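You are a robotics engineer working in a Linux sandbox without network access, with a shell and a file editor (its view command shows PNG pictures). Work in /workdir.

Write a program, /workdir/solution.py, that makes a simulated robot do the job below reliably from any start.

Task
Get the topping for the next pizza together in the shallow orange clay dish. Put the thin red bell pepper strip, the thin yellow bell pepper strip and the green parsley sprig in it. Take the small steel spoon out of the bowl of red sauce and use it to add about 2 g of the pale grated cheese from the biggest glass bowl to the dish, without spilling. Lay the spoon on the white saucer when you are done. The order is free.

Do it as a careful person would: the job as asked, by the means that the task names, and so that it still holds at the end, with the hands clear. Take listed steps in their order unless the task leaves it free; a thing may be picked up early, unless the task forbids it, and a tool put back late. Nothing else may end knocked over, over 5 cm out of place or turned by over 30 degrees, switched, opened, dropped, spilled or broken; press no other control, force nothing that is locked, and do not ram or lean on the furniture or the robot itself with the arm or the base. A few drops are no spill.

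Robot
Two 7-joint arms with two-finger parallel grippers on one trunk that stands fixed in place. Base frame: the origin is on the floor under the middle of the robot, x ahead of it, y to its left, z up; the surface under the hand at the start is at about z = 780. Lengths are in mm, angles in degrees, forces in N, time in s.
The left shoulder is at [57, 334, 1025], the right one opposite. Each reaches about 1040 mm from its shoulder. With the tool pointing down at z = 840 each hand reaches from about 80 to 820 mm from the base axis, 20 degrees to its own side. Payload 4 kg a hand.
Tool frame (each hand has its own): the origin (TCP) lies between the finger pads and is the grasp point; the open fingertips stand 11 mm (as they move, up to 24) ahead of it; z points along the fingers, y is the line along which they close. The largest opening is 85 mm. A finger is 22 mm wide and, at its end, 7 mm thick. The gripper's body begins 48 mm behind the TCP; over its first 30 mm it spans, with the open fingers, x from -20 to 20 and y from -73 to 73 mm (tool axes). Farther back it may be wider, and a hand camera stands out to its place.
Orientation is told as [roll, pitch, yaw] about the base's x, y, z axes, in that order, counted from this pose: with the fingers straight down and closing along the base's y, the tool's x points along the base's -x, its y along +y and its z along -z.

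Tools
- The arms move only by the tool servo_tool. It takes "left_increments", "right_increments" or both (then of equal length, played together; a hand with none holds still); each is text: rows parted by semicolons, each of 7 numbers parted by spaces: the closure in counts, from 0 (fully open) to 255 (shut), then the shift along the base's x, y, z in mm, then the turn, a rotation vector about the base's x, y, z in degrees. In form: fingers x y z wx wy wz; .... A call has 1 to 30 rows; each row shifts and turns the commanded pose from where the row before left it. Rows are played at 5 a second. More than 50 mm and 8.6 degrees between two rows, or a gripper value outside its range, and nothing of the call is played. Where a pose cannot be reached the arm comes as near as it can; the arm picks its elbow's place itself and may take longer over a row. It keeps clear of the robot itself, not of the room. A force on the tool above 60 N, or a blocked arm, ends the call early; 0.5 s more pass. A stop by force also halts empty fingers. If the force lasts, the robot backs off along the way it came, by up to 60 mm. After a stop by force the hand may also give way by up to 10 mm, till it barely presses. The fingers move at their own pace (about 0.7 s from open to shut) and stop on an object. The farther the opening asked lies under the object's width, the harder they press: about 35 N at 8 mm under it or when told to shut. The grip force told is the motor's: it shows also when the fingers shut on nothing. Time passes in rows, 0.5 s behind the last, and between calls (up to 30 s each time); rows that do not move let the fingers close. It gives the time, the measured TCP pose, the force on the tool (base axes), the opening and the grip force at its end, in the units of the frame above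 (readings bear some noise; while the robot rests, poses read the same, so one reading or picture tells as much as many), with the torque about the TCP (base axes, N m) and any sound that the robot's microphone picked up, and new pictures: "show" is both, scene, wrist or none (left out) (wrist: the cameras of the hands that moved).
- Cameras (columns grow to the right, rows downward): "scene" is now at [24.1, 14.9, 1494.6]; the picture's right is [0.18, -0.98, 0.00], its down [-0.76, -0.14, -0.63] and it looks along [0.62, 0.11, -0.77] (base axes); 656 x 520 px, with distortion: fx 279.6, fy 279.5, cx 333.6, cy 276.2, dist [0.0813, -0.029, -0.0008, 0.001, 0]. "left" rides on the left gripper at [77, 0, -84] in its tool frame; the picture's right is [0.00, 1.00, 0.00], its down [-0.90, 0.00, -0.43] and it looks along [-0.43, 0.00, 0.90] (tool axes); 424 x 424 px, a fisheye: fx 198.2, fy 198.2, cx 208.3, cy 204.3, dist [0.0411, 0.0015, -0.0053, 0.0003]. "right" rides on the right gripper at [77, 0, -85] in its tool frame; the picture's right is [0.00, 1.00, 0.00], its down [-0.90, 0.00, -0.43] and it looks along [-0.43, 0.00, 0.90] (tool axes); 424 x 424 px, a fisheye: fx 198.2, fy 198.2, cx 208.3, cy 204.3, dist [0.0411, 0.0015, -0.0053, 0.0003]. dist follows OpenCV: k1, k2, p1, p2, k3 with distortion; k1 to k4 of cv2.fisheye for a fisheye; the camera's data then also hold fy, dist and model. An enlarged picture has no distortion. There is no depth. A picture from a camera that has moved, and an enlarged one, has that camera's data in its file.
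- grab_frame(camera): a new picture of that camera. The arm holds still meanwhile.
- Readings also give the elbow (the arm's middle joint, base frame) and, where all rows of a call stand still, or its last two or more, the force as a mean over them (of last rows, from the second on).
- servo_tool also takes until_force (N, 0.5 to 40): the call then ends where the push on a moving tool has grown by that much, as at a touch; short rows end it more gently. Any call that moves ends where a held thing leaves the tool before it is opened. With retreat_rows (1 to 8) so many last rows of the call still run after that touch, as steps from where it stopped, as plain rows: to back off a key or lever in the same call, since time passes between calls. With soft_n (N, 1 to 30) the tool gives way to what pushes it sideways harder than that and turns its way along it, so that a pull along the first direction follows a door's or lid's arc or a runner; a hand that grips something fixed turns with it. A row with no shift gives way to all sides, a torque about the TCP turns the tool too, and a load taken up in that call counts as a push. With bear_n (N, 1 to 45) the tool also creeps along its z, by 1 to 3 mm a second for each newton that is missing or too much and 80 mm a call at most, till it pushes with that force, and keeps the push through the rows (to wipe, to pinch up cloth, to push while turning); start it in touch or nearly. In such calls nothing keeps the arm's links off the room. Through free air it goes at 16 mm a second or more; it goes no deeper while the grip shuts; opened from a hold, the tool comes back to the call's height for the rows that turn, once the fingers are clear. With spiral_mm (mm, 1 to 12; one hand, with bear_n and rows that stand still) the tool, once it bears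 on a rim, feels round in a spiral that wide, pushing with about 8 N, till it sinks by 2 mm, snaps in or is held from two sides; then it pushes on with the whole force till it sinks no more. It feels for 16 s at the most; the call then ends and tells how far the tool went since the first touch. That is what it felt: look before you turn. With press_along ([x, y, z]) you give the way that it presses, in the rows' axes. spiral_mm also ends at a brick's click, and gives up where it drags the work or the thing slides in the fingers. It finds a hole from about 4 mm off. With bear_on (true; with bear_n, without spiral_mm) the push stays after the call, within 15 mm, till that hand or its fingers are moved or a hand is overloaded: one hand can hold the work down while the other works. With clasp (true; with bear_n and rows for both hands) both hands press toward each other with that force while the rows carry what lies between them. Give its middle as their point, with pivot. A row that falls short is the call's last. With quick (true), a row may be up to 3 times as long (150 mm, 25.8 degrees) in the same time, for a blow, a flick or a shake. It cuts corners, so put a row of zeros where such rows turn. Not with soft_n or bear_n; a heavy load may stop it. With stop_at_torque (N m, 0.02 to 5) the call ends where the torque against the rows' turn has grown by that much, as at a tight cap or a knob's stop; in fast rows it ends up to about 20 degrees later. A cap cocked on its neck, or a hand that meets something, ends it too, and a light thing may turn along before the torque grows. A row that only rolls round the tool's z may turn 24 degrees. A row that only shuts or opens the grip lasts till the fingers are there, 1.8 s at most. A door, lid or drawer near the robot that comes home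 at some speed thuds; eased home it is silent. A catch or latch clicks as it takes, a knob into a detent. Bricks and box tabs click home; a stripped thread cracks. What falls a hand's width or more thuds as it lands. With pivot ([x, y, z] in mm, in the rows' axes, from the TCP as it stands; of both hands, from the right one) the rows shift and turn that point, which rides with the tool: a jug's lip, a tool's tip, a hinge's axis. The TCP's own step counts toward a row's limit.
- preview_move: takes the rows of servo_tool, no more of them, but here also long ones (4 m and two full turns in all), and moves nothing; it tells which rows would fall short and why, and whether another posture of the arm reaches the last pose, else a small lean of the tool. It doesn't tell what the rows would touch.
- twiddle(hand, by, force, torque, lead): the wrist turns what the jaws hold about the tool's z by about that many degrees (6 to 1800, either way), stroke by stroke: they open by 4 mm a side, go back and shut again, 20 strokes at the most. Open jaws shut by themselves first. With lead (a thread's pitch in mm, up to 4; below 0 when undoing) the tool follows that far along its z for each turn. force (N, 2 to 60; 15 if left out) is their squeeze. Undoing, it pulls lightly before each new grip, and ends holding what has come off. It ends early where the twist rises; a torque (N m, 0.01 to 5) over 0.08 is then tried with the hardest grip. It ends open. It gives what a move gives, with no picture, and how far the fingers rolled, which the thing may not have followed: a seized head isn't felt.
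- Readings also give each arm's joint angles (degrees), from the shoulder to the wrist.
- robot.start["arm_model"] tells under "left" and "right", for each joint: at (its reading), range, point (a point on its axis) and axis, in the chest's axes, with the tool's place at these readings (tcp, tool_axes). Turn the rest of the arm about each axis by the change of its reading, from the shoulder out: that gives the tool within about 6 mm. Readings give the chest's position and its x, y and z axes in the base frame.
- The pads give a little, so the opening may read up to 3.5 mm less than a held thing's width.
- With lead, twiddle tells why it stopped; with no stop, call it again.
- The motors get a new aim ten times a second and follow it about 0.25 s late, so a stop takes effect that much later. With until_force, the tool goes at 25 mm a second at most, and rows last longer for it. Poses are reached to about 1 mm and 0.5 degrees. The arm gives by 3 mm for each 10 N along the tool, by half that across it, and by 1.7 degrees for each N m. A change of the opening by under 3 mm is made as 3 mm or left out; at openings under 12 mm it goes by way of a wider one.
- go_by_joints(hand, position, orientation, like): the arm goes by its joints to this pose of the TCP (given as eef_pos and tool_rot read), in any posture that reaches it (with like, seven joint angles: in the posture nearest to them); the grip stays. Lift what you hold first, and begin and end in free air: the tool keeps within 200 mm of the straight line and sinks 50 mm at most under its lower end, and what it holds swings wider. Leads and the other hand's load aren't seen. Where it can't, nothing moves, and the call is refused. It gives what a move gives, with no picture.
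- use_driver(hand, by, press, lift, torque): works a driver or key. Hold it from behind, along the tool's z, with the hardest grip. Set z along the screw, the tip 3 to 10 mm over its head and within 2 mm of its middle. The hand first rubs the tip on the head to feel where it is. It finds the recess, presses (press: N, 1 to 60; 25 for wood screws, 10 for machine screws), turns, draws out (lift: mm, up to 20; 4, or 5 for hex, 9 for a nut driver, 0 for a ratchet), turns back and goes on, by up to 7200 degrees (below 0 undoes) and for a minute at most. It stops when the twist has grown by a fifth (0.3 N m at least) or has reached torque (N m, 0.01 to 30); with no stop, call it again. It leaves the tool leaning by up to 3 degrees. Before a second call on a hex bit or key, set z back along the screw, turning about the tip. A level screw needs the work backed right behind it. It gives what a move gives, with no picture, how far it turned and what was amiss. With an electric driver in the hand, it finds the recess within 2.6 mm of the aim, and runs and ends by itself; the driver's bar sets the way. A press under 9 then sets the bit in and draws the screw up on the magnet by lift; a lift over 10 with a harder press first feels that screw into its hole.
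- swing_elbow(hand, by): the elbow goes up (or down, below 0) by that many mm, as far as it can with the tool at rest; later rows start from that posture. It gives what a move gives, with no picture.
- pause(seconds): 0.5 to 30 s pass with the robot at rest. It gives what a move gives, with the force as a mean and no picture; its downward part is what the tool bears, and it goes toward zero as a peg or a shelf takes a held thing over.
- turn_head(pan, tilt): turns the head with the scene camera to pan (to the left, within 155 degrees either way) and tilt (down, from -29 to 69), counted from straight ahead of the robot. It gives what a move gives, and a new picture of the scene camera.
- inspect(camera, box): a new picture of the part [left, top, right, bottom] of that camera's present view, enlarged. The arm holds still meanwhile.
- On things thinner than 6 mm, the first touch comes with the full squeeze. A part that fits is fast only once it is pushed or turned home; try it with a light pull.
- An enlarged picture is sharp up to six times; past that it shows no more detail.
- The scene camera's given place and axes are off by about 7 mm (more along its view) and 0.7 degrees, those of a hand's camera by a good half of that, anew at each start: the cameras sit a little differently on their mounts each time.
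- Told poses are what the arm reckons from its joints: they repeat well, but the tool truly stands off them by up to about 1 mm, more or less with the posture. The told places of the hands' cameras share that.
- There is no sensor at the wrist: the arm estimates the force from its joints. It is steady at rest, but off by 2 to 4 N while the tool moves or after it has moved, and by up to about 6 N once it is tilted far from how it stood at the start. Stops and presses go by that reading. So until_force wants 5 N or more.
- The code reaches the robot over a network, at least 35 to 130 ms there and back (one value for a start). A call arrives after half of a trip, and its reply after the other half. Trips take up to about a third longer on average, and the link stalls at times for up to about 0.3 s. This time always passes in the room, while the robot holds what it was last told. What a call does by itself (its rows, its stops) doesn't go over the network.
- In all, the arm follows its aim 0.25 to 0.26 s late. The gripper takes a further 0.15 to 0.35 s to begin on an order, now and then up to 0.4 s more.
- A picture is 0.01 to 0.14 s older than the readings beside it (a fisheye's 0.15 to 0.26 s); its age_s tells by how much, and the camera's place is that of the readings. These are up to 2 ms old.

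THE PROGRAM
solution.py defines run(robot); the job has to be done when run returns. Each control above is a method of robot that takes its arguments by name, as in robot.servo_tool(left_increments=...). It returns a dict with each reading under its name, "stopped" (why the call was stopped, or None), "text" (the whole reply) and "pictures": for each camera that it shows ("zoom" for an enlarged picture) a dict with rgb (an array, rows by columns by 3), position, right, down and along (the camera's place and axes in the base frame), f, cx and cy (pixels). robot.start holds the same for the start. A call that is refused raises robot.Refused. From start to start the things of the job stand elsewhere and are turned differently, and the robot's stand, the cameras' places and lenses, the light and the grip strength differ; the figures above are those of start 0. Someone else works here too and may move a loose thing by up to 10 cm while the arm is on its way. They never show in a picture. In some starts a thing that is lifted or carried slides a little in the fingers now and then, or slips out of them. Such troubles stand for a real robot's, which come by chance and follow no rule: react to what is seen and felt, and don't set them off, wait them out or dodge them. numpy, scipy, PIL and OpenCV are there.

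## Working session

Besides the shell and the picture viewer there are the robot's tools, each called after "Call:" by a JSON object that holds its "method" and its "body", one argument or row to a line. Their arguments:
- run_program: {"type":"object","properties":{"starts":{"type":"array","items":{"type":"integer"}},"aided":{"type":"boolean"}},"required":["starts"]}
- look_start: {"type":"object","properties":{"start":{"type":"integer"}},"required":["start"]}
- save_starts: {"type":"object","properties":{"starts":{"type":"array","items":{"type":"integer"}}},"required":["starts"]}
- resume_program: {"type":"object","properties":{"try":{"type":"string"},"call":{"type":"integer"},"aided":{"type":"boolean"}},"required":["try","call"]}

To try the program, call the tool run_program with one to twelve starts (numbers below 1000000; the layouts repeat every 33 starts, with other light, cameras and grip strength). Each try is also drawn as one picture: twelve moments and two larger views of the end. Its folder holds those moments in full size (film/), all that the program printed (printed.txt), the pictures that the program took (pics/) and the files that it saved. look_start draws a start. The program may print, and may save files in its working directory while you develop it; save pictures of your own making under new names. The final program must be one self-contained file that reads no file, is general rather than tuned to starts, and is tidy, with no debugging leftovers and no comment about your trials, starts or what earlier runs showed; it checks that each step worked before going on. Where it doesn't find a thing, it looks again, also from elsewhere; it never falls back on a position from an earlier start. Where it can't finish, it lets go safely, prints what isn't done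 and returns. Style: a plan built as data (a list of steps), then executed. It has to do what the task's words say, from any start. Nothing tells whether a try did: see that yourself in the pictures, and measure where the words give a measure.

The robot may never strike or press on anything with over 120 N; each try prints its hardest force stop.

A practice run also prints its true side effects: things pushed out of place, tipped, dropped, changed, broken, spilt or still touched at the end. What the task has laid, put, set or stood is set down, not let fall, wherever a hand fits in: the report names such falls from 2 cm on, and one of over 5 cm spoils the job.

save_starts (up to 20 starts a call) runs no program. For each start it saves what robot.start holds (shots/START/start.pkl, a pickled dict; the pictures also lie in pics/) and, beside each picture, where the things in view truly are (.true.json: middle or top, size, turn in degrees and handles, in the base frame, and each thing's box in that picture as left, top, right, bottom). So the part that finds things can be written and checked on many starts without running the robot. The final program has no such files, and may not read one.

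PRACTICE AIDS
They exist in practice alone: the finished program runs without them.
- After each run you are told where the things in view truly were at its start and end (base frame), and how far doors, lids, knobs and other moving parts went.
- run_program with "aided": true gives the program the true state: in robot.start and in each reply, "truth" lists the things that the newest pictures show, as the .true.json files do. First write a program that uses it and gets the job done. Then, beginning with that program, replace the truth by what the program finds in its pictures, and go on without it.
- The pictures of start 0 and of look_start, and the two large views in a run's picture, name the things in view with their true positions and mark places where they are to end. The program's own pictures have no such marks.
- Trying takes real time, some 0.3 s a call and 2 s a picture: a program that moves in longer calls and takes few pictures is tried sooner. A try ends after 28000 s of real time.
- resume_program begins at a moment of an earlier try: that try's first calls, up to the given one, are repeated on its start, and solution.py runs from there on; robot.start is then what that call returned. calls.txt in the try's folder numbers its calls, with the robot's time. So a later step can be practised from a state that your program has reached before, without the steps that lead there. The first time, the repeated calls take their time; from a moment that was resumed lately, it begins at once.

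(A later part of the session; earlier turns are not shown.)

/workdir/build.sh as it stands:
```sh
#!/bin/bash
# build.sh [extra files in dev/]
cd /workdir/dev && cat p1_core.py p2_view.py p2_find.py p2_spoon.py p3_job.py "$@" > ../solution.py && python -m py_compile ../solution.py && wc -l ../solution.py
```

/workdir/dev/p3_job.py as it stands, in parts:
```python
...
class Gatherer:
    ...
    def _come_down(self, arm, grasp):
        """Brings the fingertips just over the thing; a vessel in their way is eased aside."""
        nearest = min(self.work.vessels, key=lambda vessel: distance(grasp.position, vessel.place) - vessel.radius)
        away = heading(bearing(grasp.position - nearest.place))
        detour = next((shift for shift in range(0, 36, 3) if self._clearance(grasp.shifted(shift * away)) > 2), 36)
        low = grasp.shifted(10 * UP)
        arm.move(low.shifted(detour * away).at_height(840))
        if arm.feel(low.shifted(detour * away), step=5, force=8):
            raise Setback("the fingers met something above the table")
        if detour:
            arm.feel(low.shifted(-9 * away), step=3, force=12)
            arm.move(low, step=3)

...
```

Call:
{"method": "run_program", "body": {
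  "starts": [67,72,73,74],
  "aided": true
}}

```text
start 67: the program ran to its end; ended at 270 s after 226 calls; force stops 0; side effects: none; picture: runs/050_start67/film.png
truly, at the start (base frame, mm): bell pepper strip middle [427.0, 167.0, 782.0], turned -55.0 degrees; clay dish middle [590.0, -90.0, 793.0], turned -90.0 degrees; parsley sprig middle [375.0, -378.0, 784.0], turned 85.0 degrees; small spoon middle [518.0, -274.0, 806.0], turned 126.0 degrees; grated cheese bowl middle [543.0, 85.0, 807.0], turned 29.0 degrees; saucer top [593.0, 351.0, 784.0], turned -158.0 degrees; pizza sauce bowl middle [530.0, -290.0, 799.0], turned 90.0 degrees; saucer middle [593.0, 351.0, 788.0], turned -158.0 degrees; chilli flake bowl middle [773.0, 68.0, 795.0], turned -90.0 degrees; sweetcorn bowl middle [705.0, -256.0, 799.0], turned -90.0 degrees; diced tomato bowl middle [721.0, -178.0, 799.0], turned -90.0 degrees; oregano bowl middle [835.0, 27.0, 795.0], turned -90.0 degrees; pizza seasoning bowl middle [830.0, -35.0, 795.0], turned -90.0 degrees; bread slice middle [776.0, -426.0, 813.0]; pan support middle [853.0, 416.0, 883.0], turned -90.0 degrees; bread slice middle [794.0, -408.0, 800.0]
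truly, at the end (base frame, mm): bell pepper strip middle [508.0, -101.0, 787.0], turned 179.0 degrees; clay dish middle [504.0, -89.0, 793.0], turned -90.0 degrees; bell pepper strip middle [506.0, -88.0, 788.0], turned 0.0 degrees; parsley sprig middle [507.0, -73.0, 788.0], turned 154.0 degrees; small spoon middle [518.0, -274.0, 806.0], turned 126.0 degrees; grated cheese bowl middle [543.0, 85.0, 807.0], turned 29.0 degrees; saucer top [593.0, 351.0, 784.0], turned -158.0 degrees; saucer middle [593.0, 351.0, 788.0], turned -158.0 degrees; pizza sauce bowl middle [530.0, -290.0, 799.0], turned 90.0 degrees; bread slice middle [776.0, -426.0, 813.0]
drop red 93 -> (117, 783.0, 90, 110)
Setback in 'put the red pepper strip in the dish': drop
drop yel 90 -> (116, 782.0, 180, 10)
Setback in 'put the yellow pepper strip in the dish': drop
drop par 89 -> (132, 784.0, 0, 113)
Setback in 'put the parsley sprig in the dish': drop
The topping is in the dish and the spoon on the saucer.
time 270.2 counts [] loads []

start 72: the program ran to its end; ended at 271 s after 228 calls; force stops 0; side effects: none; picture: runs/050_start72/film.png
truly, at the start (base frame, mm): bell pepper strip middle [412.0, 222.0, 782.0], turned 74.0 degrees; clay dish middle [473.0, -159.0, 793.0], turned 18.0 degrees; bell pepper strip middle [399.0, 124.0, 782.0], turned -156.0 degrees; parsley sprig middle [379.0, -381.0, 784.0], turned 146.0 degrees; small spoon middle [518.0, -324.0, 806.0], turned 126.0 degrees; grated cheese bowl middle [593.0, 35.0, 807.0], turned 43.0 degrees; saucer top [570.0, 236.0, 784.0], turned 135.0 degrees; saucer middle [570.0, 236.0, 788.0], turned 135.0 degrees; pizza sauce bowl middle [530.0, -340.0, 799.0], turned 90.0 degrees; chilli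 flake bowl middle [773.0, 18.0, 795.0], turned -90.0 degrees; sweetcorn bowl middle [705.0, -306.0, 799.0], turned -90.0 degrees
truly, at the end (base frame, mm): bell pepper strip middle [480.0, -206.0, 787.0], turned -1.0 degrees; clay dish middle [480.0, -197.0, 793.0], turned 16.0 degrees; bell pepper strip middle [481.0, -196.0, 788.0], turned -180.0 degrees; parsley sprig middle [477.0, -176.0, 788.0], turned -53.0 degrees; small spoon middle [518.0, -324.0, 806.0], turned 126.0 degrees; grated cheese bowl middle [593.0, 35.0, 807.0], turned 43.0 degrees; saucer top [570.0, 236.0, 784.0], turned 135.0 degrees; pizza sauce bowl middle [530.0, -340.0, 799.0], turned 90.0 degrees; saucer middle [570.0, 236.0, 788.0], turned 135.0 degrees; bread slice middle [776.0, -476.0, 813.0]; sweetcorn bowl middle [705.0, -306.0, 799.0], turned -90.0 degrees
drop red 95 -> (96, 783.0, 90, 54)
Setback in 'put the red pepper strip in the dish': drop
drop yel 89 -> (88, 782.0, 0, 93)
Setback in 'put the yellow pepper strip in the dish': drop
drop par 95 -> (196, 783.0, 30, 108)
Setback in 'put the parsley sprig in the dish': drop
The topping is in the dish and the spoon on the saucer.
time 270.9 counts [] loads []

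start 73: the program ran to its end; ended at 323 s after 255 calls; force stops 0; side effects: none; picture: runs/050_start73/film.png
truly, at the start (base frame, mm): bell pepper strip middle [495.0, -19.0, 782.0], turned -26.0 degrees; clay dish middle [640.0, -40.0, 793.0], turned -90.0 degrees; parsley sprig middle [572.0, -324.0, 784.0], turned 82.0 degrees; small spoon middle [568.0, -224.0, 806.0], turned 126.0 degrees; grated cheese bowl middle [667.0, 147.0, 807.0], turned -51.0 degrees; saucer top [473.0, 367.0, 784.0], turned 12.0 degrees; pizza sauce bowl middle [580.0, -240.0, 799.0], turned 90.0 degrees; saucer middle [473.0, 367.0, 788.0], turned 12.0 degrees; sweetcorn bowl middle [755.0, -206.0, 799.0], turned -90.0 degrees
truly, at the end (base frame, mm): bell pepper strip middle [665.0, -61.0, 787.0], turned 178.0 degrees; clay dish middle [662.0, -51.0, 793.0], turned -90.0 degrees; bell pepper strip middle [664.0, -50.0, 787.0], turned -178.0 degrees; parsley sprig middle [663.0, -31.0, 789.0], turned -64.0 degrees; small spoon middle [576.0, -221.0, 806.0], turned 111.0 degrees; grated cheese bowl middle [667.0, 147.0, 807.0], turned -51.0 degrees; saucer top [473.0, 367.0, 784.0], turned 12.0 degrees; saucer middle [473.0, 367.0, 788.0], turned 12.0 degrees; pizza sauce bowl middle [580.0, -240.0, 799.0], turned 90.0 degrees
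drop red 91 -> (97, 782.0, 0, 81)
Setback in 'put the red pepper strip in the dish': drop
drop yel 93 -> (120, 782.0, 0, 54)
Setback in 'put the yellow pepper strip in the dish': drop
drop par 96 -> (179, 784.0, 180, 74)
Setback in 'put the parsley sprig in the dish': drop
Setback in 'put the parsley sprig in the dish': the fingers closed on nothing
The topping is in the dish and the spoon on the saucer.
time 323.2 counts [] loads []

start 74: the program ran to its end; ended at 444 s after 381 calls; force stops 0; side effects: bell pepper strip was let fall 4 cm into its place; picture: runs/050_start74/film.png
truly, at the start (base frame, mm): bell pepper strip middle [462.0, 123.0, 782.0], turned -152.0 degrees; clay dish middle [496.0, -144.0, 793.0], turned 6.0 degrees; bell pepper strip middle [605.0, -266.0, 782.0], turned 79.0 degrees; parsley sprig middle [363.0, -53.0, 784.0], turned 71.0 degrees; small spoon middle [518.0, -324.0, 806.0], turned 126.0 degrees; grated cheese bowl middle [575.0, 112.0, 807.0], turned -38.0 degrees; saucer top [532.0, 389.0, 784.0], turned 142.0 degrees; pizza sauce bowl middle [530.0, -340.0, 799.0], turned 90.0 degrees; saucer middle [532.0, 389.0, 788.0], turned 142.0 degrees; sweetcorn bowl middle [705.0, -306.0, 799.0], turned -90.0 degrees; diced tomato bowl middle [721.0, -228.0, 799.0], turned -90.0 degrees; chilli flake bowl middle [773.0, 18.0, 795.0], turned -90.0 degrees; pan support middle [853.0, 366.0, 883.0], turned -90.0 degrees; olive bowl middle [828.0, -255.0, 803.0], turned -90.0 degrees; bread slice middle [776.0, -476.0, 813.0]; frying pan middle [914.0, 426.0, 929.0], turned 46.0 degrees
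truly, at the end (base frame, mm): bell pepper strip middle [515.0, -152.0, 787.0], turned 176.0 degrees; clay dish middle [515.0, -153.0, 793.0], turned 2.0 degrees; parsley sprig middle [514.0, -168.0, 789.0], turned 74.0 degrees; small spoon middle [518.0, -324.0, 806.0], turned 126.0 degrees; grated cheese bowl middle [575.0, 112.0, 807.0], turned -38.0 degrees; saucer top [532.0, 389.0, 784.0], turned 142.0 degrees; saucer middle [532.0, 389.0, 788.0], turned 142.0 degrees; pizza sauce bowl middle [530.0, -340.0, 799.0], turned 90.0 degrees; bread slice middle [776.0, -476.0, 813.0]; sweetcorn bowl middle [705.0, -306.0, 799.0], turned -90.0 degrees
drop red 86 -> (81, 782.0, 0, 25)
Setback in 'put the red pepper strip in the dish': drop
Setback in 'put the red pepper strip in the dish': it is not to be seen
Setback in 'put the red pepper strip in the dish': it is not to be seen
Setback in 'put the red pepper strip in the dish': it is not to be seen
Setback in 'put the red pepper strip in the dish': it is not to be seen
Setback in 'put the red pepper strip in the dish': it is not to be seen
Setback in 'put the red pepper strip in the dish': it is not to be seen
drop yel 91 -> (107, 782.0, 0, 124)
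Setback in 'put the yellow pepper strip in the dish': drop
drop par 89 -> (84, 784.0, 180, 60)
Setback in 'put the parsley sprig in the dish': drop
Setback in 'put the parsley sprig in the dish': the fingers closed on nothing
Not done: put the red pepper strip in the dish
time 443.8 counts [] loads []
```

```bash
cd /workdir && for s in 67 72 73 74; do echo "== $s"; grep -E "CLEAR|MOVED clay|SETBACK|grip| G " runs/050_start$s/log.txt | grep -v "not to be seen" | awk '{$1=$1};1' | cut -c1-100 | grep -B2 -A2 -E "MOVED|nothing" | sed 's/MOVED clay dish/MD/; s/, 793.0//g' | tr '\n' '|' | cut -c1-1500; echo; done
```

```text
== 67
45.3 G right az 122 room 56 clear 9|50.5 G right az 136 room 57 clear 8|52.0 MD [590.0, -90.0] [548.0, -90.0]|52.0 MD [548.0, -90.0] [532.0, -90.0]|52.0 CLEAR 7.4|53.1 MD [532.0, -90.0] [504.0, -89.0]|62.7 grip right 3.5 -> 5.5 32.7 z 804.2|71.2 grip right 15.5 -> 15.9 0.2 z 847.5|

== 72
83.7 G right az 127 room 46 clear -6|84.8 CLEAR -5.7|89.4 MD [473.0, -159.0] [477.0, -169.0]|96.2 grip right 3.5 -> 4.5 4.5 z 805.0|106.7 grip right 14.5 -> 14.7 0.1 z 816.7|--|159.0 G left az -167 room 56 clear -13|160.1 CLEAR -13.6|165.6 MD [477.0, -169.0] [480.0, -197.0]|173.9 grip left 3.5 -> 6.1 4.4 z 804.6|190.3 grip left 16.1 -> 16.0 0.0 z 816.0|

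== 73
90.2 G left az -126 room 55 clear -13|91.6 CLEAR -12.8|97.5 MD [640.0, -40.0] [662.0, -51.0]|105.2 grip left 3.5 -> 5.5 28.7 z 805.6|119.7 grip left 15.5 -> 15.9 0.1 z 817.0|--|269.4 grip left 13.1 -> 12.8 0.1 z 805.4|271.6 grip left 32.0 -> 31.9 0.1 z 805.4|271.6 SETBACK the fingers closed on nothing|281.4 G right az 131 room 48 clear 41|287.7 G right az 131 room 47 clear 44|

== 74
304.4 G left az -123 room 57 clear 2|305.6 CLEAR 1.4|309.4 MD [496.0, -144.0] [495.0, -149.0]|316.9 grip left 3.5 -> 5.4 25.8 z 805.1|327.4 grip left 15.4 -> 15.0 0.0 z 816.8|--|379.3 G left az 165 room 52 clear -9|380.9 CLEAR -10.4|386.2 MD [495.0, -149.0] [515.0, -153.0]|395.2 grip left 14.1 -> 14.3 0.9 z 807.1|397.3 grip left 32.0 -> 32.3 0.0 z 805.2|397.3 SETBACK the fingers closed on nothing|406.3 G left az -178 room 53 clear 10|412.5 G left az -174 room 53 clear 9|
```

```bash
cd /workdir; sed -i 's/low.shifted(-9 \* away)/low.shifted(-6 * away)/' dev/p3_job.py; echo "DROP=(48,80)" > dev/x_par.py; ./build.sh x_log.py x_par.py x_drop.py
```

```text
1221 ../solution.py
```

Call:
{"method": "run_program", "body": {
  "starts": [75,76,77,78],
  "aided": true
}}

```text
start 75: the program ran to its end; ended at 155 s after 134 calls; force stops 0; side effects: parsley sprig was let fall 4 cm into its place; picture: runs/051_start75/film.png
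truly, at the start (base frame, mm): bell pepper strip middle [416.0, 318.0, 782.0], turned 20.0 degrees; clay dish middle [640.0, -40.0, 793.0], turned -90.0 degrees; small spoon middle [568.0, -224.0, 806.0], turned 126.0 degrees; grated cheese bowl middle [607.0, 231.0, 807.0], turned -141.0 degrees; saucer top [543.0, 392.0, 784.0], turned 3.0 degrees; pizza sauce bowl middle [580.0, -240.0, 799.0], turned 90.0 degrees; saucer middle [543.0, 392.0, 788.0], turned 3.0 degrees; sweetcorn bowl middle [755.0, -206.0, 799.0], turned -90.0 degrees; diced tomato bowl middle [771.0, -128.0, 799.0], turned -90.0 degrees
truly, at the end (base frame, mm): bell pepper strip middle [625.0, -9.0, 787.0], turned 95.0 degrees; clay dish middle [640.0, -40.0, 793.0], turned -90.0 degrees; bell pepper strip middle [639.0, -81.0, 787.0], turned -55.0 degrees; parsley sprig middle [637.0, 11.0, 791.0], turned 40.0 degrees; small spoon middle [568.0, -224.0, 806.0], turned 126.0 degrees; grated cheese bowl middle [607.0, 231.0, 807.0], turned -141.0 degrees; saucer top [543.0, 392.0, 784.0], turned 3.0 degrees; saucer middle [543.0, 392.0, 788.0], turned 3.0 degrees; pizza sauce bowl middle [580.0, -240.0, 799.0], turned 90.0 degrees
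drop red 66 -> (40, 787.0, 180, 38)
Setback in 'put the red pepper strip in the dish': drop
drop yel 55 -> (37, 787.0, 180, 158)
Setback in 'put the yellow pepper strip in the dish': drop
drop par 65 -> (52, 791.0, 52, 126)
Setback in 'put the parsley sprig in the dish': drop
The topping is in the dish and the spoon on the saucer.
time 155.0 counts [] loads []

start 76: the program ran to its end; ended at 161 s after 137 calls; force stops 0; side effects: bell pepper strip was let fall 4 cm into its place; parsley sprig was let fall 4 cm into its place; picture: runs/051_start76/film.png
truly, at the start (base frame, mm): clay dish middle [629.0, -159.0, 793.0], turned 176.0 degrees; parsley sprig middle [450.0, -321.0, 784.0], turned 11.0 degrees; small spoon middle [568.0, -324.0, 806.0], turned 126.0 degrees; grated cheese bowl middle [506.0, 66.0, 807.0], turned -157.0 degrees; saucer top [567.0, 344.0, 784.0], turned 161.0 degrees; pizza sauce bowl middle [580.0, -340.0, 799.0], turned 90.0 degrees; saucer middle [567.0, 344.0, 788.0], turned 161.0 degrees; chilli flake bowl middle [823.0, 18.0, 795.0], turned -90.0 degrees; sweetcorn bowl middle [755.0, -306.0, 799.0], turned -90.0 degrees; diced tomato bowl middle [771.0, -228.0, 799.0], turned -90.0 degrees; oregano bowl middle [885.0, -23.0, 795.0], turned -90.0 degrees
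truly, at the end (base frame, mm): bell pepper strip middle [621.0, -109.0, 791.0], turned -58.0 degrees; clay dish middle [629.0, -159.0, 793.0], turned 176.0 degrees; bell pepper strip middle [611.0, -125.0, 788.0], turned 15.0 degrees; parsley sprig middle [599.0, -190.0, 788.0], turned 24.0 degrees; small spoon middle [568.0, -324.0, 806.0], turned 126.0 degrees; grated cheese bowl middle [506.0, 66.0, 807.0], turned -157.0 degrees; saucer top [567.0, 344.0, 784.0], turned 161.0 degrees; saucer middle [567.0, 344.0, 788.0], turned 161.0 degrees; pizza sauce bowl middle [580.0, -340.0, 799.0], turned 90.0 degrees
drop red 50 -> (38, 788.0, 90, 78)
Setback in 'put the red pepper strip in the dish': drop
drop yel 66 -> (51, 792.0, 164, 24)
Setback in 'put the yellow pepper strip in the dish': drop
drop par 69 -> (42, 788.0, 30, 157)
Setback in 'put the parsley sprig in the dish': drop
The topping is in the dish and the spoon on the saucer.
time 160.3 counts [] loads []

start 77: the program ran to its end; ended at 215 s after 165 calls; force stops 0; side effects: parsley sprig was let fall 3 cm into its place; picture: runs/051_start77/film.png
truly, at the start (base frame, mm): bell pepper strip middle [460.0, 29.0, 782.0], turned -139.0 degrees; clay dish middle [590.0, -40.0, 793.0], turned -90.0 degrees; bell pepper strip middle [386.0, -37.0, 782.0], turned 123.0 degrees; parsley sprig middle [574.0, 102.0, 784.0], turned -30.0 degrees; small spoon middle [518.0, -224.0, 806.0], turned 126.0 degrees; grated cheese bowl middle [480.0, 265.0, 807.0], turned 93.0 degrees; saucer top [563.0, 469.0, 784.0], turned 113.0 degrees; pizza sauce bowl middle [530.0, -240.0, 799.0], turned 90.0 degrees; diced tomato bowl middle [721.0, -128.0, 799.0], turned -90.0 degrees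; sweetcorn bowl middle [705.0, -206.0, 799.0], turned -90.0 degrees; saucer middle [563.0, 469.0, 788.0], turned 113.0 degrees
truly, at the end (base frame, mm): bell pepper strip middle [589.0, -41.0, 787.0], turned 0.0 degrees; clay dish middle [590.0, -40.0, 793.0], turned -90.0 degrees; bell pepper strip middle [538.0, -39.0, 792.0], turned -41.0 degrees; parsley sprig middle [587.0, 5.0, 789.0], turned -144.0 degrees; small spoon middle [518.0, -224.0, 806.0], turned 126.0 degrees; grated cheese bowl middle [480.0, 265.0, 807.0], turned 93.0 degrees; saucer top [563.0, 469.0, 784.0], turned 113.0 degrees; saucer middle [563.0, 469.0, 788.0], turned 113.0 degrees; pizza sauce bowl middle [530.0, -240.0, 799.0], turned 90.0 degrees
drop red 55 -> (52, 792.0, 77, 141)
Setback in 'put the red pepper strip in the dish': drop
drop yel 79 -> (137, 782.0, 0, 83)
Setback in 'put the yellow pepper strip in the dish': drop
drop par 53 -> (46, 789.0, 0, 122)
Setback in 'put the parsley sprig in the dish': drop
The topping is in the dish and the spoon on the saucer.
time 214.8 counts [] loads []

start 78: the program ran to its end; ended at 162 s after 137 calls; force stops 0; side effects: bell pepper strip was let fall 4 cm into its place; bell pepper strip was let fall 2 cm into its place; parsley sprig was let fall 4 cm into its place; picture: runs/051_start78/film.png
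truly, at the start (base frame, mm): bell pepper strip middle [326.0, 74.0, 782.0], turned 74.0 degrees; clay dish middle [540.0, -140.0, 793.0], turned -90.0 degrees; bell pepper strip middle [382.0, -232.0, 782.0], turned -168.0 degrees; parsley sprig middle [426.0, -238.0, 784.0], turned 19.0 degrees; small spoon middle [468.0, -324.0, 806.0], turned 126.0 degrees; grated cheese bowl middle [473.0, 71.0, 807.0], turned -44.0 degrees; saucer top [389.0, 375.0, 784.0], turned 77.0 degrees; pizza sauce bowl middle [480.0, -340.0, 799.0], turned 90.0 degrees; saucer middle [389.0, 375.0, 788.0], turned 77.0 degrees; sweetcorn bowl middle [655.0, -306.0, 799.0], turned -90.0 degrees; diced tomato bowl middle [671.0, -228.0, 799.0], turned -90.0 degrees; chilli flake bowl middle [723.0, 18.0, 795.0], turned -90.0 degrees
truly, at the end (base frame, mm): bell pepper strip middle [514.0, -112.0, 787.0], turned -135.0 degrees; clay dish middle [540.0, -140.0, 793.0], turned -90.0 degrees; bell pepper strip middle [510.0, -152.0, 787.0], turned 3.0 degrees; parsley sprig middle [518.0, -173.0, 789.0], turned 108.0 degrees; small spoon middle [468.0, -324.0, 806.0], turned 126.0 degrees; grated cheese bowl middle [473.0, 71.0, 807.0], turned -44.0 degrees; saucer top [389.0, 375.0, 784.0], turned 77.0 degrees; saucer middle [389.0, 375.0, 788.0], turned 77.0 degrees; pizza sauce bowl middle [480.0, -340.0, 799.0], turned 90.0 degrees; bread slice middle [726.0, -476.0, 813.0]; sweetcorn bowl middle [655.0, -306.0, 799.0], turned -90.0 degrees; bread slice middle [744.0, -458.0, 800.0]; serving board middle [764.0, -444.0, 788.0], turned -61.0 degrees; pan support middle [803.0, 366.0, 883.0], turned -90.0 degrees
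drop red 61 -> (33, 787.0, 180, 158)
Setback in 'put the red pepper strip in the dish': drop
drop yel 67 -> (40, 787.0, 0, 94)
Setback in 'put the yellow pepper strip in the dish': drop
drop par 60 -> (39, 789.0, 180, 53)
Setback in 'put the parsley sprig in the dish': drop
The topping is in the dish and the spoon on the saucer.
time 162.0 counts [] loads []
```

```bash
cd /workdir; grep -h WAY runs/04[2389]*/log.txt runs/05*/log.txt | awk '{print ($0 ~ /845\]/)}' | sort | uniq -c; ./build.sh x_log.py
```

```text
    181 0
      2 1
1198 ../solution.py
```

Call:
{"method": "run_program", "body": {
  "starts": [67,79,80,81,82,83,84,85,99,100,101,102]
}}

```text
start 67: the program ran to its end; ended at 291 s after 220 calls; force stops 0; side effects: none; picture: runs/052_start67/film.png
truly, at the start (base frame, mm): bell pepper strip middle [427.0, 167.0, 782.0], turned -55.0 degrees; clay dish middle [590.0, -90.0, 793.0], turned -90.0 degrees; parsley sprig middle [375.0, -378.0, 784.0], turned 85.0 degrees; small spoon middle [518.0, -274.0, 806.0], turned 126.0 degrees; grated cheese bowl middle [543.0, 85.0, 807.0], turned 29.0 degrees; saucer top [593.0, 351.0, 784.0], turned -158.0 degrees; pizza sauce bowl middle [530.0, -290.0, 799.0], turned 90.0 degrees; saucer middle [593.0, 351.0, 788.0], turned -158.0 degrees; chilli flake bowl middle [773.0, 68.0, 795.0], turned -90.0 degrees; sweetcorn bowl middle [705.0, -256.0, 799.0], turned -90.0 degrees; diced tomato bowl middle [721.0, -178.0, 799.0], turned -90.0 degrees; oregano bowl middle [835.0, 27.0, 795.0], turned -90.0 degrees; pizza seasoning bowl middle [830.0, -35.0, 795.0], turned -90.0 degrees; bread slice middle [776.0, -426.0, 813.0]; pan support middle [853.0, 416.0, 883.0], turned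 -90.0 degrees; bread slice middle [794.0, -408.0, 800.0]
truly, at the end (base frame, mm): bell pepper strip middle [603.0, -65.0, 787.0], turned 166.0 degrees; clay dish middle [590.0, -90.0, 793.0], turned -90.0 degrees; bell pepper strip middle [588.0, -82.0, 787.0], turned 87.0 degrees; parsley sprig middle [563.0, -102.0, 788.0], turned 10.0 degrees; small spoon middle [580.0, 355.0, 790.0], turned 160.0 degrees; grated cheese bowl middle [543.0, 85.0, 807.0], turned 29.0 degrees; saucer top [593.0, 351.0, 784.0], turned -158.0 degrees; saucer middle [593.0, 351.0, 788.0], turned -158.0 degrees; pizza sauce bowl middle [530.0, -291.0, 799.0], turned 89.0 degrees; bread slice middle [776.0, -426.0, 813.0]
The topping is in the dish and the spoon on the saucer.
time 290.5 counts [0, 6, 11, 14] loads [6, 5, 5]

start 79: the program ran to its end; ended at 283 s after 214 calls; force stops 0; side effects: none; picture: runs/052_start79/film.png
truly, at the start (base frame, mm): bell pepper strip middle [524.0, 216.0, 782.0], turned -12.0 degrees; clay dish middle [590.0, -140.0, 793.0], turned -90.0 degrees; bell pepper strip middle [384.0, -130.0, 782.0], turned 83.0 degrees; parsley sprig middle [455.0, -315.0, 784.0], turned 36.0 degrees; small spoon middle [518.0, -324.0, 806.0], turned 126.0 degrees; grated cheese bowl middle [534.0, 35.0, 807.0], turned -165.0 degrees; saucer top [493.0, 382.0, 784.0], turned 64.0 degrees; pizza sauce bowl middle [530.0, -340.0, 799.0], turned 90.0 degrees; saucer middle [493.0, 382.0, 788.0], turned 64.0 degrees; diced tomato bowl middle [721.0, -228.0, 799.0], turned -90.0 degrees; sweetcorn bowl middle [705.0, -306.0, 799.0], turned -90.0 degrees
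truly, at the end (base frame, mm): bell pepper strip middle [604.0, -126.0, 787.0], turned 165.0 degrees; clay dish middle [590.0, -140.0, 793.0], turned -90.0 degrees; bell pepper strip middle [587.0, -156.0, 787.0], turned 117.0 degrees; parsley sprig middle [577.0, -112.0, 788.0], turned -53.0 degrees; small spoon middle [483.0, 390.0, 790.0], turned 146.0 degrees; grated cheese bowl middle [534.0, 35.0, 807.0], turned -165.0 degrees; saucer top [493.0, 382.0, 784.0], turned 64.0 degrees; saucer middle [493.0, 382.0, 788.0], turned 64.0 degrees; pizza sauce bowl middle [530.0, -340.0, 799.0], turned 90.0 degrees; bread slice middle [776.0, -476.0, 813.0]; sweetcorn bowl middle [705.0, -306.0, 799.0], turned -90.0 degrees
The topping is in the dish and the spoon on the saucer.
time 282.5 counts [0, 8, 8, 16] loads [7, 13, 10]

start 80: the program ran to its end; ended at 293 s after 196 calls; force stops 0; side effects: none; picture: runs/052_start80/film.png
truly, at the start (base frame, mm): bell pepper strip middle [335.0, -212.0, 782.0], turned -165.0 degrees; clay dish middle [540.0, -140.0, 793.0], turned -90.0 degrees; bell pepper strip middle [336.0, -281.0, 782.0], turned -55.0 degrees; parsley sprig middle [401.0, -358.0, 784.0], turned 156.0 degrees; small spoon middle [468.0, -324.0, 806.0], turned 126.0 degrees; grated cheese bowl middle [569.0, 111.0, 807.0], turned 53.0 degrees; saucer top [471.0, 350.0, 784.0], turned 168.0 degrees; pizza sauce bowl middle [480.0, -340.0, 799.0], turned 90.0 degrees; sweetcorn bowl middle [655.0, -306.0, 799.0], turned -90.0 degrees; bread slice middle [726.0, -476.0, 813.0]; diced tomato bowl middle [671.0, -228.0, 799.0], turned -90.0 degrees; saucer middle [471.0, 350.0, 788.0], turned 168.0 degrees; bread slice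 middle [744.0, -458.0, 800.0]; serving board middle [764.0, -444.0, 788.0], turned -60.0 degrees; chilli flake bowl middle [723.0, 18.0, 795.0], turned -90.0 degrees
truly, at the end (base frame, mm): bell pepper strip middle [545.0, -164.0, 787.0], turned 30.0 degrees; clay dish middle [540.0, -140.0, 793.0], turned -90.0 degrees; bell pepper strip middle [539.0, -150.0, 787.0], turned 30.0 degrees; parsley sprig middle [539.0, -112.0, 788.0], turned 115.0 degrees; small spoon middle [457.0, 358.0, 791.0], turned 143.0 degrees; grated cheese bowl middle [569.0, 111.0, 807.0], turned 53.0 degrees; saucer top [471.0, 350.0, 784.0], turned 168.0 degrees; saucer middle [471.0, 350.0, 788.0], turned 168.0 degrees; pizza sauce bowl middle [480.0, -340.0, 799.0], turned 90.0 degrees; bread slice middle [726.0, -476.0, 813.0]; sweetcorn bowl middle [655.0, -306.0, 799.0], turned -90.0 degrees; bread slice middle [744.0, -458.0, 800.0]; serving board middle [764.0, -444.0, 788.0], turned -60.0 degrees; pan support middle [803.0, 366.0, 883.0], turned -90.0 degrees
The topping is in the dish and the spoon on the saucer.
time 292.4 counts [0, 8, 14] loads [10, 6]

start 81: the program ran to its end; ended at 257 s after 202 calls; force stops 0; side effects: none; picture: runs/052_start81/film.png
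truly, at the start (base frame, mm): bell pepper strip middle [313.0, -7.0, 782.0], turned 171.0 degrees; clay dish middle [565.0, -72.0, 793.0], turned -73.0 degrees; bell pepper strip middle [430.0, 6.0, 782.0], turned -152.0 degrees; parsley sprig middle [367.0, -334.0, 784.0], turned 128.0 degrees; small spoon middle [468.0, -324.0, 806.0], turned 126.0 degrees; grated cheese bowl middle [463.0, 151.0, 807.0], turned 107.0 degrees; saucer top [413.0, 329.0, 784.0], turned 127.0 degrees; pizza sauce bowl middle [480.0, -340.0, 799.0], turned 90.0 degrees; saucer middle [413.0, 329.0, 788.0], turned 127.0 degrees; diced tomato bowl middle [671.0, -228.0, 799.0], turned -90.0 degrees; sweetcorn bowl middle [655.0, -306.0, 799.0], turned -90.0 degrees
truly, at the end (base frame, mm): bell pepper strip middle [558.0, -99.0, 787.0], turned 0.0 degrees; clay dish middle [565.0, -72.0, 793.0], turned -73.0 degrees; bell pepper strip middle [569.0, -52.0, 787.0], turned -15.0 degrees; parsley sprig middle [592.0, -59.0, 788.0], turned 27.0 degrees; small spoon middle [403.0, 336.0, 790.0], turned 127.0 degrees; grated cheese bowl middle [463.0, 151.0, 807.0], turned 107.0 degrees; saucer top [413.0, 329.0, 784.0], turned 127.0 degrees; pizza sauce bowl middle [480.0, -341.0, 799.0], turned 89.0 degrees; saucer middle [413.0, 329.0, 788.0], turned 127.0 degrees; bread slice middle [726.0, -476.0, 813.0]; sweetcorn bowl middle [655.0, -306.0, 799.0], turned -90.0 degrees; bread slice middle [744.0, -458.0, 800.0]; serving board middle [764.0, -444.0, 788.0], turned -61.0 degrees; pan support middle [803.0, 366.0, 883.0], turned -90.0 degrees
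The topping is in the dish and the spoon on the saucer.
time 257.1 counts [0, 6, 15] loads [6, 10]

start 82: the program ran to its end; ended at 306 s after 219 calls; force stops 0; side effects: bell pepper strip was let fall 4 cm into its place; picture: runs/052_start82/film.png
truly, at the start (base frame, mm): bell pepper strip middle [481.0, -5.0, 782.0], turned -152.0 degrees; clay dish middle [640.0, -90.0, 793.0], turned -90.0 degrees; parsley sprig middle [425.0, -125.0, 784.0], turned -60.0 degrees; small spoon middle [568.0, -274.0, 806.0], turned 126.0 degrees; grated cheese bowl middle [652.0, 172.0, 807.0], turned -107.0 degrees; saucer top [543.0, 355.0, 784.0], turned 67.0 degrees; pizza sauce bowl middle [580.0, -290.0, 799.0], turned 90.0 degrees; saucer middle [543.0, 355.0, 788.0], turned 67.0 degrees
truly, at the end (base frame, mm): bell pepper strip middle [636.0, -65.0, 788.0], turned 3.0 degrees; clay dish middle [640.0, -90.0, 793.0], turned -90.0 degrees; bell pepper strip middle [647.0, -56.0, 787.0], turned 163.0 degrees; parsley sprig middle [612.0, -102.0, 788.0], turned 141.0 degrees; small spoon middle [530.0, 364.0, 791.0], turned 150.0 degrees; grated cheese bowl middle [652.0, 172.0, 807.0], turned -107.0 degrees; saucer top [543.0, 355.0, 784.0], turned 67.0 degrees; saucer middle [543.0, 355.0, 788.0], turned 67.0 degrees; pizza sauce bowl middle [581.0, -291.0, 799.0], turned 90.0 degrees
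Setback in 'put the red pepper strip in the dish': the left arm was stopped in row 20 (left hand): the held thing left the tool; the commanded pose is now the measured one
The topping is in the dish and the spoon on the saucer.
time 305.9 counts [0, 7, 8, 16] loads [9, 3, 8]

start 83: the program ran to its end; ended at 446 s after 306 calls; force stops 0; side effects: none; picture: runs/052_start83/film.png
truly, at the start (base frame, mm): bell pepper strip middle [435.0, -1.0, 782.0], turned -16.0 degrees; clay dish middle [590.0, -40.0, 793.0], turned -90.0 degrees; parsley sprig middle [565.0, 75.0, 784.0], turned 47.0 degrees; small spoon middle [518.0, -224.0, 806.0], turned 126.0 degrees; grated cheese bowl middle [593.0, 189.0, 807.0], turned -19.0 degrees; saucer top [560.0, 354.0, 784.0], turned 95.0 degrees; pizza sauce bowl middle [530.0, -240.0, 799.0], turned 90.0 degrees; saucer middle [560.0, 354.0, 788.0], turned 95.0 degrees; diced tomato bowl middle [721.0, -128.0, 799.0], turned -90.0 degrees; sweetcorn bowl middle [705.0, -206.0, 799.0], turned -90.0 degrees
truly, at the end (base frame, mm): bell pepper strip middle [676.0, 23.0, 787.0], turned -90.0 degrees; clay dish middle [648.0, 24.0, 793.0], turned -90.0 degrees; bell pepper strip middle [651.0, 12.0, 787.0], turned -74.0 degrees; parsley sprig middle [612.0, 19.0, 788.0], turned -83.0 degrees; small spoon middle [548.0, 359.0, 790.0], turned 148.0 degrees; grated cheese bowl middle [593.0, 189.0, 807.0], turned -19.0 degrees; saucer top [560.0, 354.0, 784.0], turned 95.0 degrees; saucer middle [560.0, 354.0, 788.0], turned 95.0 degrees; pizza sauce bowl middle [530.0, -240.0, 799.0], turned 89.0 degrees
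Setback in 'add about 2 g of cheese to the dish': the left arm was stopped in row 13 (left hand): the arm was blocked (forearm on something outside); the commanded pose is now the measured one
Setback in 'add about 2 g of cheese to the dish': the left arm was stopped in row 13 (left hand): the arm was blocked (forearm on something outside); the commanded pose is now the measured one
Setback in 'add about 2 g of cheese to the dish': the left arm was stopped in row 13 (left hand): the arm was blocked (forearm on something outside); the commanded pose is now the measured one
The topping is in the dish and the spoon on the saucer.
time 445.3 counts [0, 0, 0, 0, 3, 6, 9, 14] loads [6, 5, 13, 7, 6, 6, 8]

start 84: the program ran to its end; ended at 471 s after 335 calls; force stops 0; side effects: none; picture: runs/052_start84/film.png
truly, at the start (base frame, mm): bell pepper strip middle [373.0, 222.0, 782.0], turned -170.0 degrees; clay dish middle [590.0, -90.0, 793.0], turned -90.0 degrees; bell pepper strip middle [485.0, -191.0, 782.0], turned 68.0 degrees; parsley sprig middle [618.0, -257.0, 784.0], turned -38.0 degrees; small spoon middle [518.0, -274.0, 806.0], turned 126.0 degrees; grated cheese bowl middle [526.0, 85.0, 807.0], turned 4.0 degrees; saucer top [589.0, 356.0, 784.0], turned 82.0 degrees; pizza sauce bowl middle [530.0, -290.0, 799.0], turned 90.0 degrees; sweetcorn bowl middle [705.0, -256.0, 799.0], turned -90.0 degrees; saucer middle [589.0, 356.0, 788.0], turned 82.0 degrees; diced tomato bowl middle [721.0, -178.0, 799.0], turned -90.0 degrees; bread slice middle [776.0, -426.0, 813.0]; chilli flake bowl middle [773.0, 68.0, 795.0], turned -90.0 degrees
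truly, at the end (base frame, mm): bell pepper strip middle [595.0, -71.0, 787.0], turned -15.0 degrees; clay dish middle [590.0, -90.0, 793.0], turned -90.0 degrees; bell pepper strip middle [595.0, -81.0, 787.0], turned 165.0 degrees; parsley sprig middle [613.0, -90.0, 789.0], turned -24.0 degrees; small spoon middle [576.0, 359.0, 790.0], turned 159.0 degrees; grated cheese bowl middle [526.0, 85.0, 807.0], turned 4.0 degrees; saucer top [589.0, 356.0, 784.0], turned 82.0 degrees; saucer middle [589.0, 356.0, 788.0], turned 82.0 degrees; pizza sauce bowl middle [531.0, -291.0, 799.0], turned 90.0 degrees; bread slice middle [776.0, -426.0, 813.0]
The topping is in the dish and the spoon on the saucer.
time 470.3 counts [0, 4, 10, 17] loads [5, 7, 8]

start 85: the program ran to its end; ended at 337 s after 245 calls; force stops 0; side effects: none; picture: runs/052_start85/film.png
truly, at the start (base frame, mm): bell pepper strip middle [388.0, -58.0, 782.0], turned -102.0 degrees; clay dish middle [590.0, -90.0, 793.0], turned -90.0 degrees; bell pepper strip middle [403.0, 36.0, 782.0], turned -154.0 degrees; parsley sprig middle [398.0, -382.0, 784.0], turned 1.0 degrees; small spoon middle [518.0, -274.0, 806.0], turned 126.0 degrees; grated cheese bowl middle [616.0, 153.0, 807.0], turned -98.0 degrees; saucer top [475.0, 416.0, 784.0], turned -133.0 degrees; pizza sauce bowl middle [530.0, -290.0, 799.0], turned 90.0 degrees; sweetcorn bowl middle [705.0, -256.0, 799.0], turned -90.0 degrees; diced tomato bowl middle [721.0, -178.0, 799.0], turned -90.0 degrees; bread slice middle [776.0, -426.0, 813.0]; saucer middle [475.0, 416.0, 788.0], turned -133.0 degrees; bread slice middle [794.0, -408.0, 800.0]; serving board middle [814.0, -394.0, 788.0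], turned -61.0 degrees; olive bowl middle [828.0, -205.0, 803.0], turned -90.0 degrees
truly, at the end (base frame, mm): bell pepper strip middle [597.0, -73.0, 787.0], turned -28.0 degrees; clay dish middle [590.0, -90.0, 793.0], turned -90.0 degrees; bell pepper strip middle [590.0, -93.0, 787.0], turned -119.0 degrees; parsley sprig middle [597.0, -110.0, 789.0], turned -50.0 degrees; small spoon middle [464.0, 422.0, 790.0], turned 148.0 degrees; grated cheese bowl middle [616.0, 153.0, 807.0], turned -98.0 degrees; saucer top [475.0, 416.0, 784.0], turned -133.0 degrees; saucer middle [475.0, 416.0, 788.0], turned -133.0 degrees; pizza sauce bowl middle [530.0, -290.0, 799.0], turned 89.0 degrees; bread slice middle [776.0, -426.0, 813.0]
The topping is in the dish and the spoon on the saucer.
time 337.3 counts [0, 6, 12, 12, 12, 16] loads [5, 6, 11, 7, 6]

start 99: the program ran to its end; ended at 410 s after 295 calls; force stops 0; side effects: none; picture: runs/052_start99/film.png
truly, at the start (base frame, mm): bell pepper strip middle [384.0, 206.0, 782.0], turned -28.0 degrees; clay dish middle [590.0, -140.0, 793.0], turned -90.0 degrees; parsley sprig middle [398.0, -5.0, 784.0], turned -61.0 degrees; small spoon middle [518.0, -324.0, 806.0], turned 126.0 degrees; grated cheese bowl middle [511.0, 73.0, 807.0], turned -55.0 degrees; saucer top [506.0, 334.0, 784.0], turned 150.0 degrees; saucer middle [506.0, 334.0, 788.0], turned 150.0 degrees; pizza sauce bowl middle [530.0, -340.0, 799.0], turned 90.0 degrees; diced tomato bowl middle [721.0, -228.0, 799.0], turned -90.0 degrees
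truly, at the end (base frame, mm): bell pepper strip middle [585.0, -115.0, 787.0], turned -150.0 degrees; clay dish middle [590.0, -140.0, 793.0], turned -90.0 degrees; bell pepper strip middle [593.0, -147.0, 787.0], turned -60.0 degrees; parsley sprig middle [611.0, -165.0, 789.0], turned 76.0 degrees; small spoon middle [490.0, 342.0, 791.0], turned 144.0 degrees; grated cheese bowl middle [511.0, 73.0, 807.0], turned -55.0 degrees; saucer top [506.0, 334.0, 784.0], turned 150.0 degrees; pizza sauce bowl middle [531.0, -340.0, 799.0], turned 89.0 degrees; saucer middle [506.0, 334.0, 788.0], turned 150.0 degrees; bread slice middle [776.0, -476.0, 813.0]; sweetcorn bowl middle [705.0, -306.0, 799.0], turned -90.0 degrees
Setback in 'take the spoon out of the sauce': the left arm was stopped in row 11 (left hand): the held thing left the tool; the commanded pose is now the measured one
The topping is in the dish and the spoon on the saucer.
time 409.8 counts [0, 5, 9, 13, 13, 13, 14] loads [6, 5, 4, 7, 7, 2]

start 100: the program ran to its end; ended at 268 s after 200 calls; force stops 0; side effects: none; picture: runs/052_start100/film.png
truly, at the start (base frame, mm): bell pepper strip middle [427.0, 167.0, 782.0], turned -55.0 degrees; clay dish middle [590.0, -90.0, 793.0], turned -90.0 degrees; parsley sprig middle [375.0, -378.0, 784.0], turned 85.0 degrees; small spoon middle [518.0, -274.0, 806.0], turned 126.0 degrees; grated cheese bowl middle [543.0, 85.0, 807.0], turned 29.0 degrees; saucer top [593.0, 351.0, 784.0], turned -158.0 degrees; pizza sauce bowl middle [530.0, -290.0, 799.0], turned 90.0 degrees; sweetcorn bowl middle [705.0, -256.0, 799.0], turned -90.0 degrees; diced tomato bowl middle [721.0, -178.0, 799.0], turned -90.0 degrees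; bread slice middle [776.0, -426.0, 813.0]; saucer middle [593.0, 351.0, 788.0], turned -158.0 degrees; bread slice middle [794.0, -408.0, 800.0]; serving board middle [814.0, -394.0, 788.0], turned -61.0 degrees; olive bowl middle [828.0, -205.0, 803.0], turned -90.0 degrees
truly, at the end (base frame, mm): bell pepper strip middle [583.0, -110.0, 787.0], turned 150.0 degrees; clay dish middle [590.0, -90.0, 793.0], turned -90.0 degrees; bell pepper strip middle [585.0, -77.0, 787.0], turned -19.0 degrees; parsley sprig middle [594.0, -62.0, 788.0], turned 81.0 degrees; small spoon middle [579.0, 357.0, 791.0], turned 161.0 degrees; grated cheese bowl middle [543.0, 85.0, 807.0], turned 29.0 degrees; saucer top [593.0, 351.0, 784.0], turned -158.0 degrees; pizza sauce bowl middle [530.0, -290.0, 799.0], turned 90.0 degrees; saucer middle [593.0, 351.0, 788.0], turned -158.0 degrees; bread slice middle [776.0, -426.0, 813.0]
The topping is in the dish and the spoon on the saucer.
time 267.4 counts [0, 8, 15] loads [8, 7]

start 101: the program ran to its end; ended at 552 s after 384 calls; force stops 0; side effects: none; picture: runs/052_start101/film.png
truly, at the start (base frame, mm): clay dish middle [576.0, -133.0, 793.0], turned 1.0 degrees; bell pepper strip middle [368.0, -265.0, 782.0], turned 72.0 degrees; parsley sprig middle [390.0, -73.0, 784.0], turned 133.0 degrees; small spoon middle [518.0, -324.0, 806.0], turned 126.0 degrees; grated cheese bowl middle [604.0, 85.0, 807.0], turned -84.0 degrees; saucer top [548.0, 376.0, 784.0], turned 111.0 degrees; pizza sauce bowl middle [530.0, -340.0, 799.0], turned 90.0 degrees; saucer middle [548.0, 376.0, 788.0], turned 111.0 degrees; diced tomato bowl middle [721.0, -228.0, 799.0], turned -90.0 degrees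; sweetcorn bowl middle [705.0, -306.0, 799.0], turned -90.0 degrees
truly, at the end (base frame, mm): bell pepper strip middle [547.0, -142.0, 787.0], turned -76.0 degrees; clay dish middle [576.0, -133.0, 793.0], turned 1.0 degrees; bell pepper strip middle [559.0, -129.0, 787.0], turned 119.0 degrees; parsley sprig middle [586.0, -130.0, 789.0], turned -102.0 degrees; small spoon middle [541.0, 383.0, 789.0], turned 155.0 degrees; grated cheese bowl middle [604.0, 85.0, 807.0], turned -84.0 degrees; saucer top [548.0, 376.0, 784.0], turned 111.0 degrees; saucer middle [548.0, 376.0, 788.0], turned 111.0 degrees; pizza sauce bowl middle [530.0, -341.0, 799.0], turned 89.0 degrees; bread slice middle [776.0, -476.0, 813.0]; sweetcorn bowl middle [705.0, -306.0, 799.0], turned -90.0 degrees
Setback in 'put the parsley sprig in the dish': the right arm was stopped in row 6 (right hand): the held thing left the tool; the commanded pose is now the measured one
Setback in 'put the parsley sprig in the dish': the fingers closed on nothing
The topping is in the dish and the spoon on the saucer.
time 552.1 counts [0, 5, 5, 5, 9, 9, 12, 13, 13, 15] loads [6, 14, 2, 6, 12, 7, 2, 7, 5]

start 102: the program ran to its end; ended at 526 s after 400 calls; force stops 0; side effects: none; picture: runs/052_start102/film.png
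truly, at the start (base frame, mm): bell pepper strip middle [384.0, -79.0, 782.0], turned -46.0 degrees; clay dish middle [540.0, -140.0, 793.0], turned -90.0 degrees; bell pepper strip middle [390.0, -300.0, 782.0], turned -91.0 degrees; parsley sprig middle [409.0, -398.0, 784.0], turned 177.0 degrees; small spoon middle [468.0, -324.0, 806.0], turned 126.0 degrees; grated cheese bowl middle [462.0, 107.0, 807.0], turned -136.0 degrees; saucer top [502.0, 292.0, 784.0], turned -155.0 degrees; pizza sauce bowl middle [480.0, -340.0, 799.0], turned 90.0 degrees; sweetcorn bowl middle [655.0, -306.0, 799.0], turned -90.0 degrees; chilli flake bowl middle [723.0, 18.0, 795.0], turned -90.0 degrees; diced tomato bowl middle [671.0, -228.0, 799.0], turned -90.0 degrees; saucer middle [502.0, 292.0, 788.0], turned -155.0 degrees; oregano bowl middle [785.0, -23.0, 795.0], turned -90.0 degrees; bread slice middle [726.0, -476.0, 813.0]; pizza seasoning bowl middle [780.0, -85.0, 795.0], turned -90.0 degrees; bread slice middle [744.0, -458.0, 800.0]
truly, at the end (base frame, mm): bell pepper strip middle [518.0, -154.0, 787.0], turned 164.0 degrees; clay dish middle [540.0, -140.0, 793.0], turned -90.0 degrees; bell pepper strip middle [543.0, -119.0, 787.0], turned 164.0 degrees; parsley sprig middle [536.0, -322.0, 784.0], turned 111.0 degrees; small spoon middle [490.0, 302.0, 791.0], turned 140.0 degrees; grated cheese bowl middle [462.0, 107.0, 807.0], turned -136.0 degrees; saucer top [502.0, 292.0, 784.0], turned -155.0 degrees; pizza sauce bowl middle [480.0, -340.0, 799.0], turned 90.0 degrees; saucer middle [502.0, 292.0, 788.0], turned -155.0 degrees; bread slice middle [726.0, -476.0, 813.0]; sweetcorn bowl middle [655.0, -306.0, 799.0], turned -90.0 degrees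; bread slice middle [744.0, -458.0, 800.0]; serving board middle [764.0, -444.0, 788.0], turned -61.0 degrees; pan support middle [803.0, 366.0, 883.0], turned -90.0 degrees
Setback in 'put the parsley sprig in the dish': the right arm was stopped in row 15 (right hand): the held thing left the tool; the commanded pose is now the measured one
Setback in 'put the parsley sprig in the dish': the fingers closed on nothing
Setback in 'put the parsley sprig in the dish': the fingers closed on nothing
Setback in 'put the parsley sprig in the dish': it is not to be seen
Setback in 'put the parsley sprig in the dish': it is not to be seen
Setback in 'put the parsley sprig in the dish': it is not to be seen
Setback in 'put the parsley sprig in the dish': it is not to be seen
Not done: put the parsley sprig in the dish
time 526.1 counts [0, 4, 12, 13, 15] loads [4, 7, 1, 2]
```

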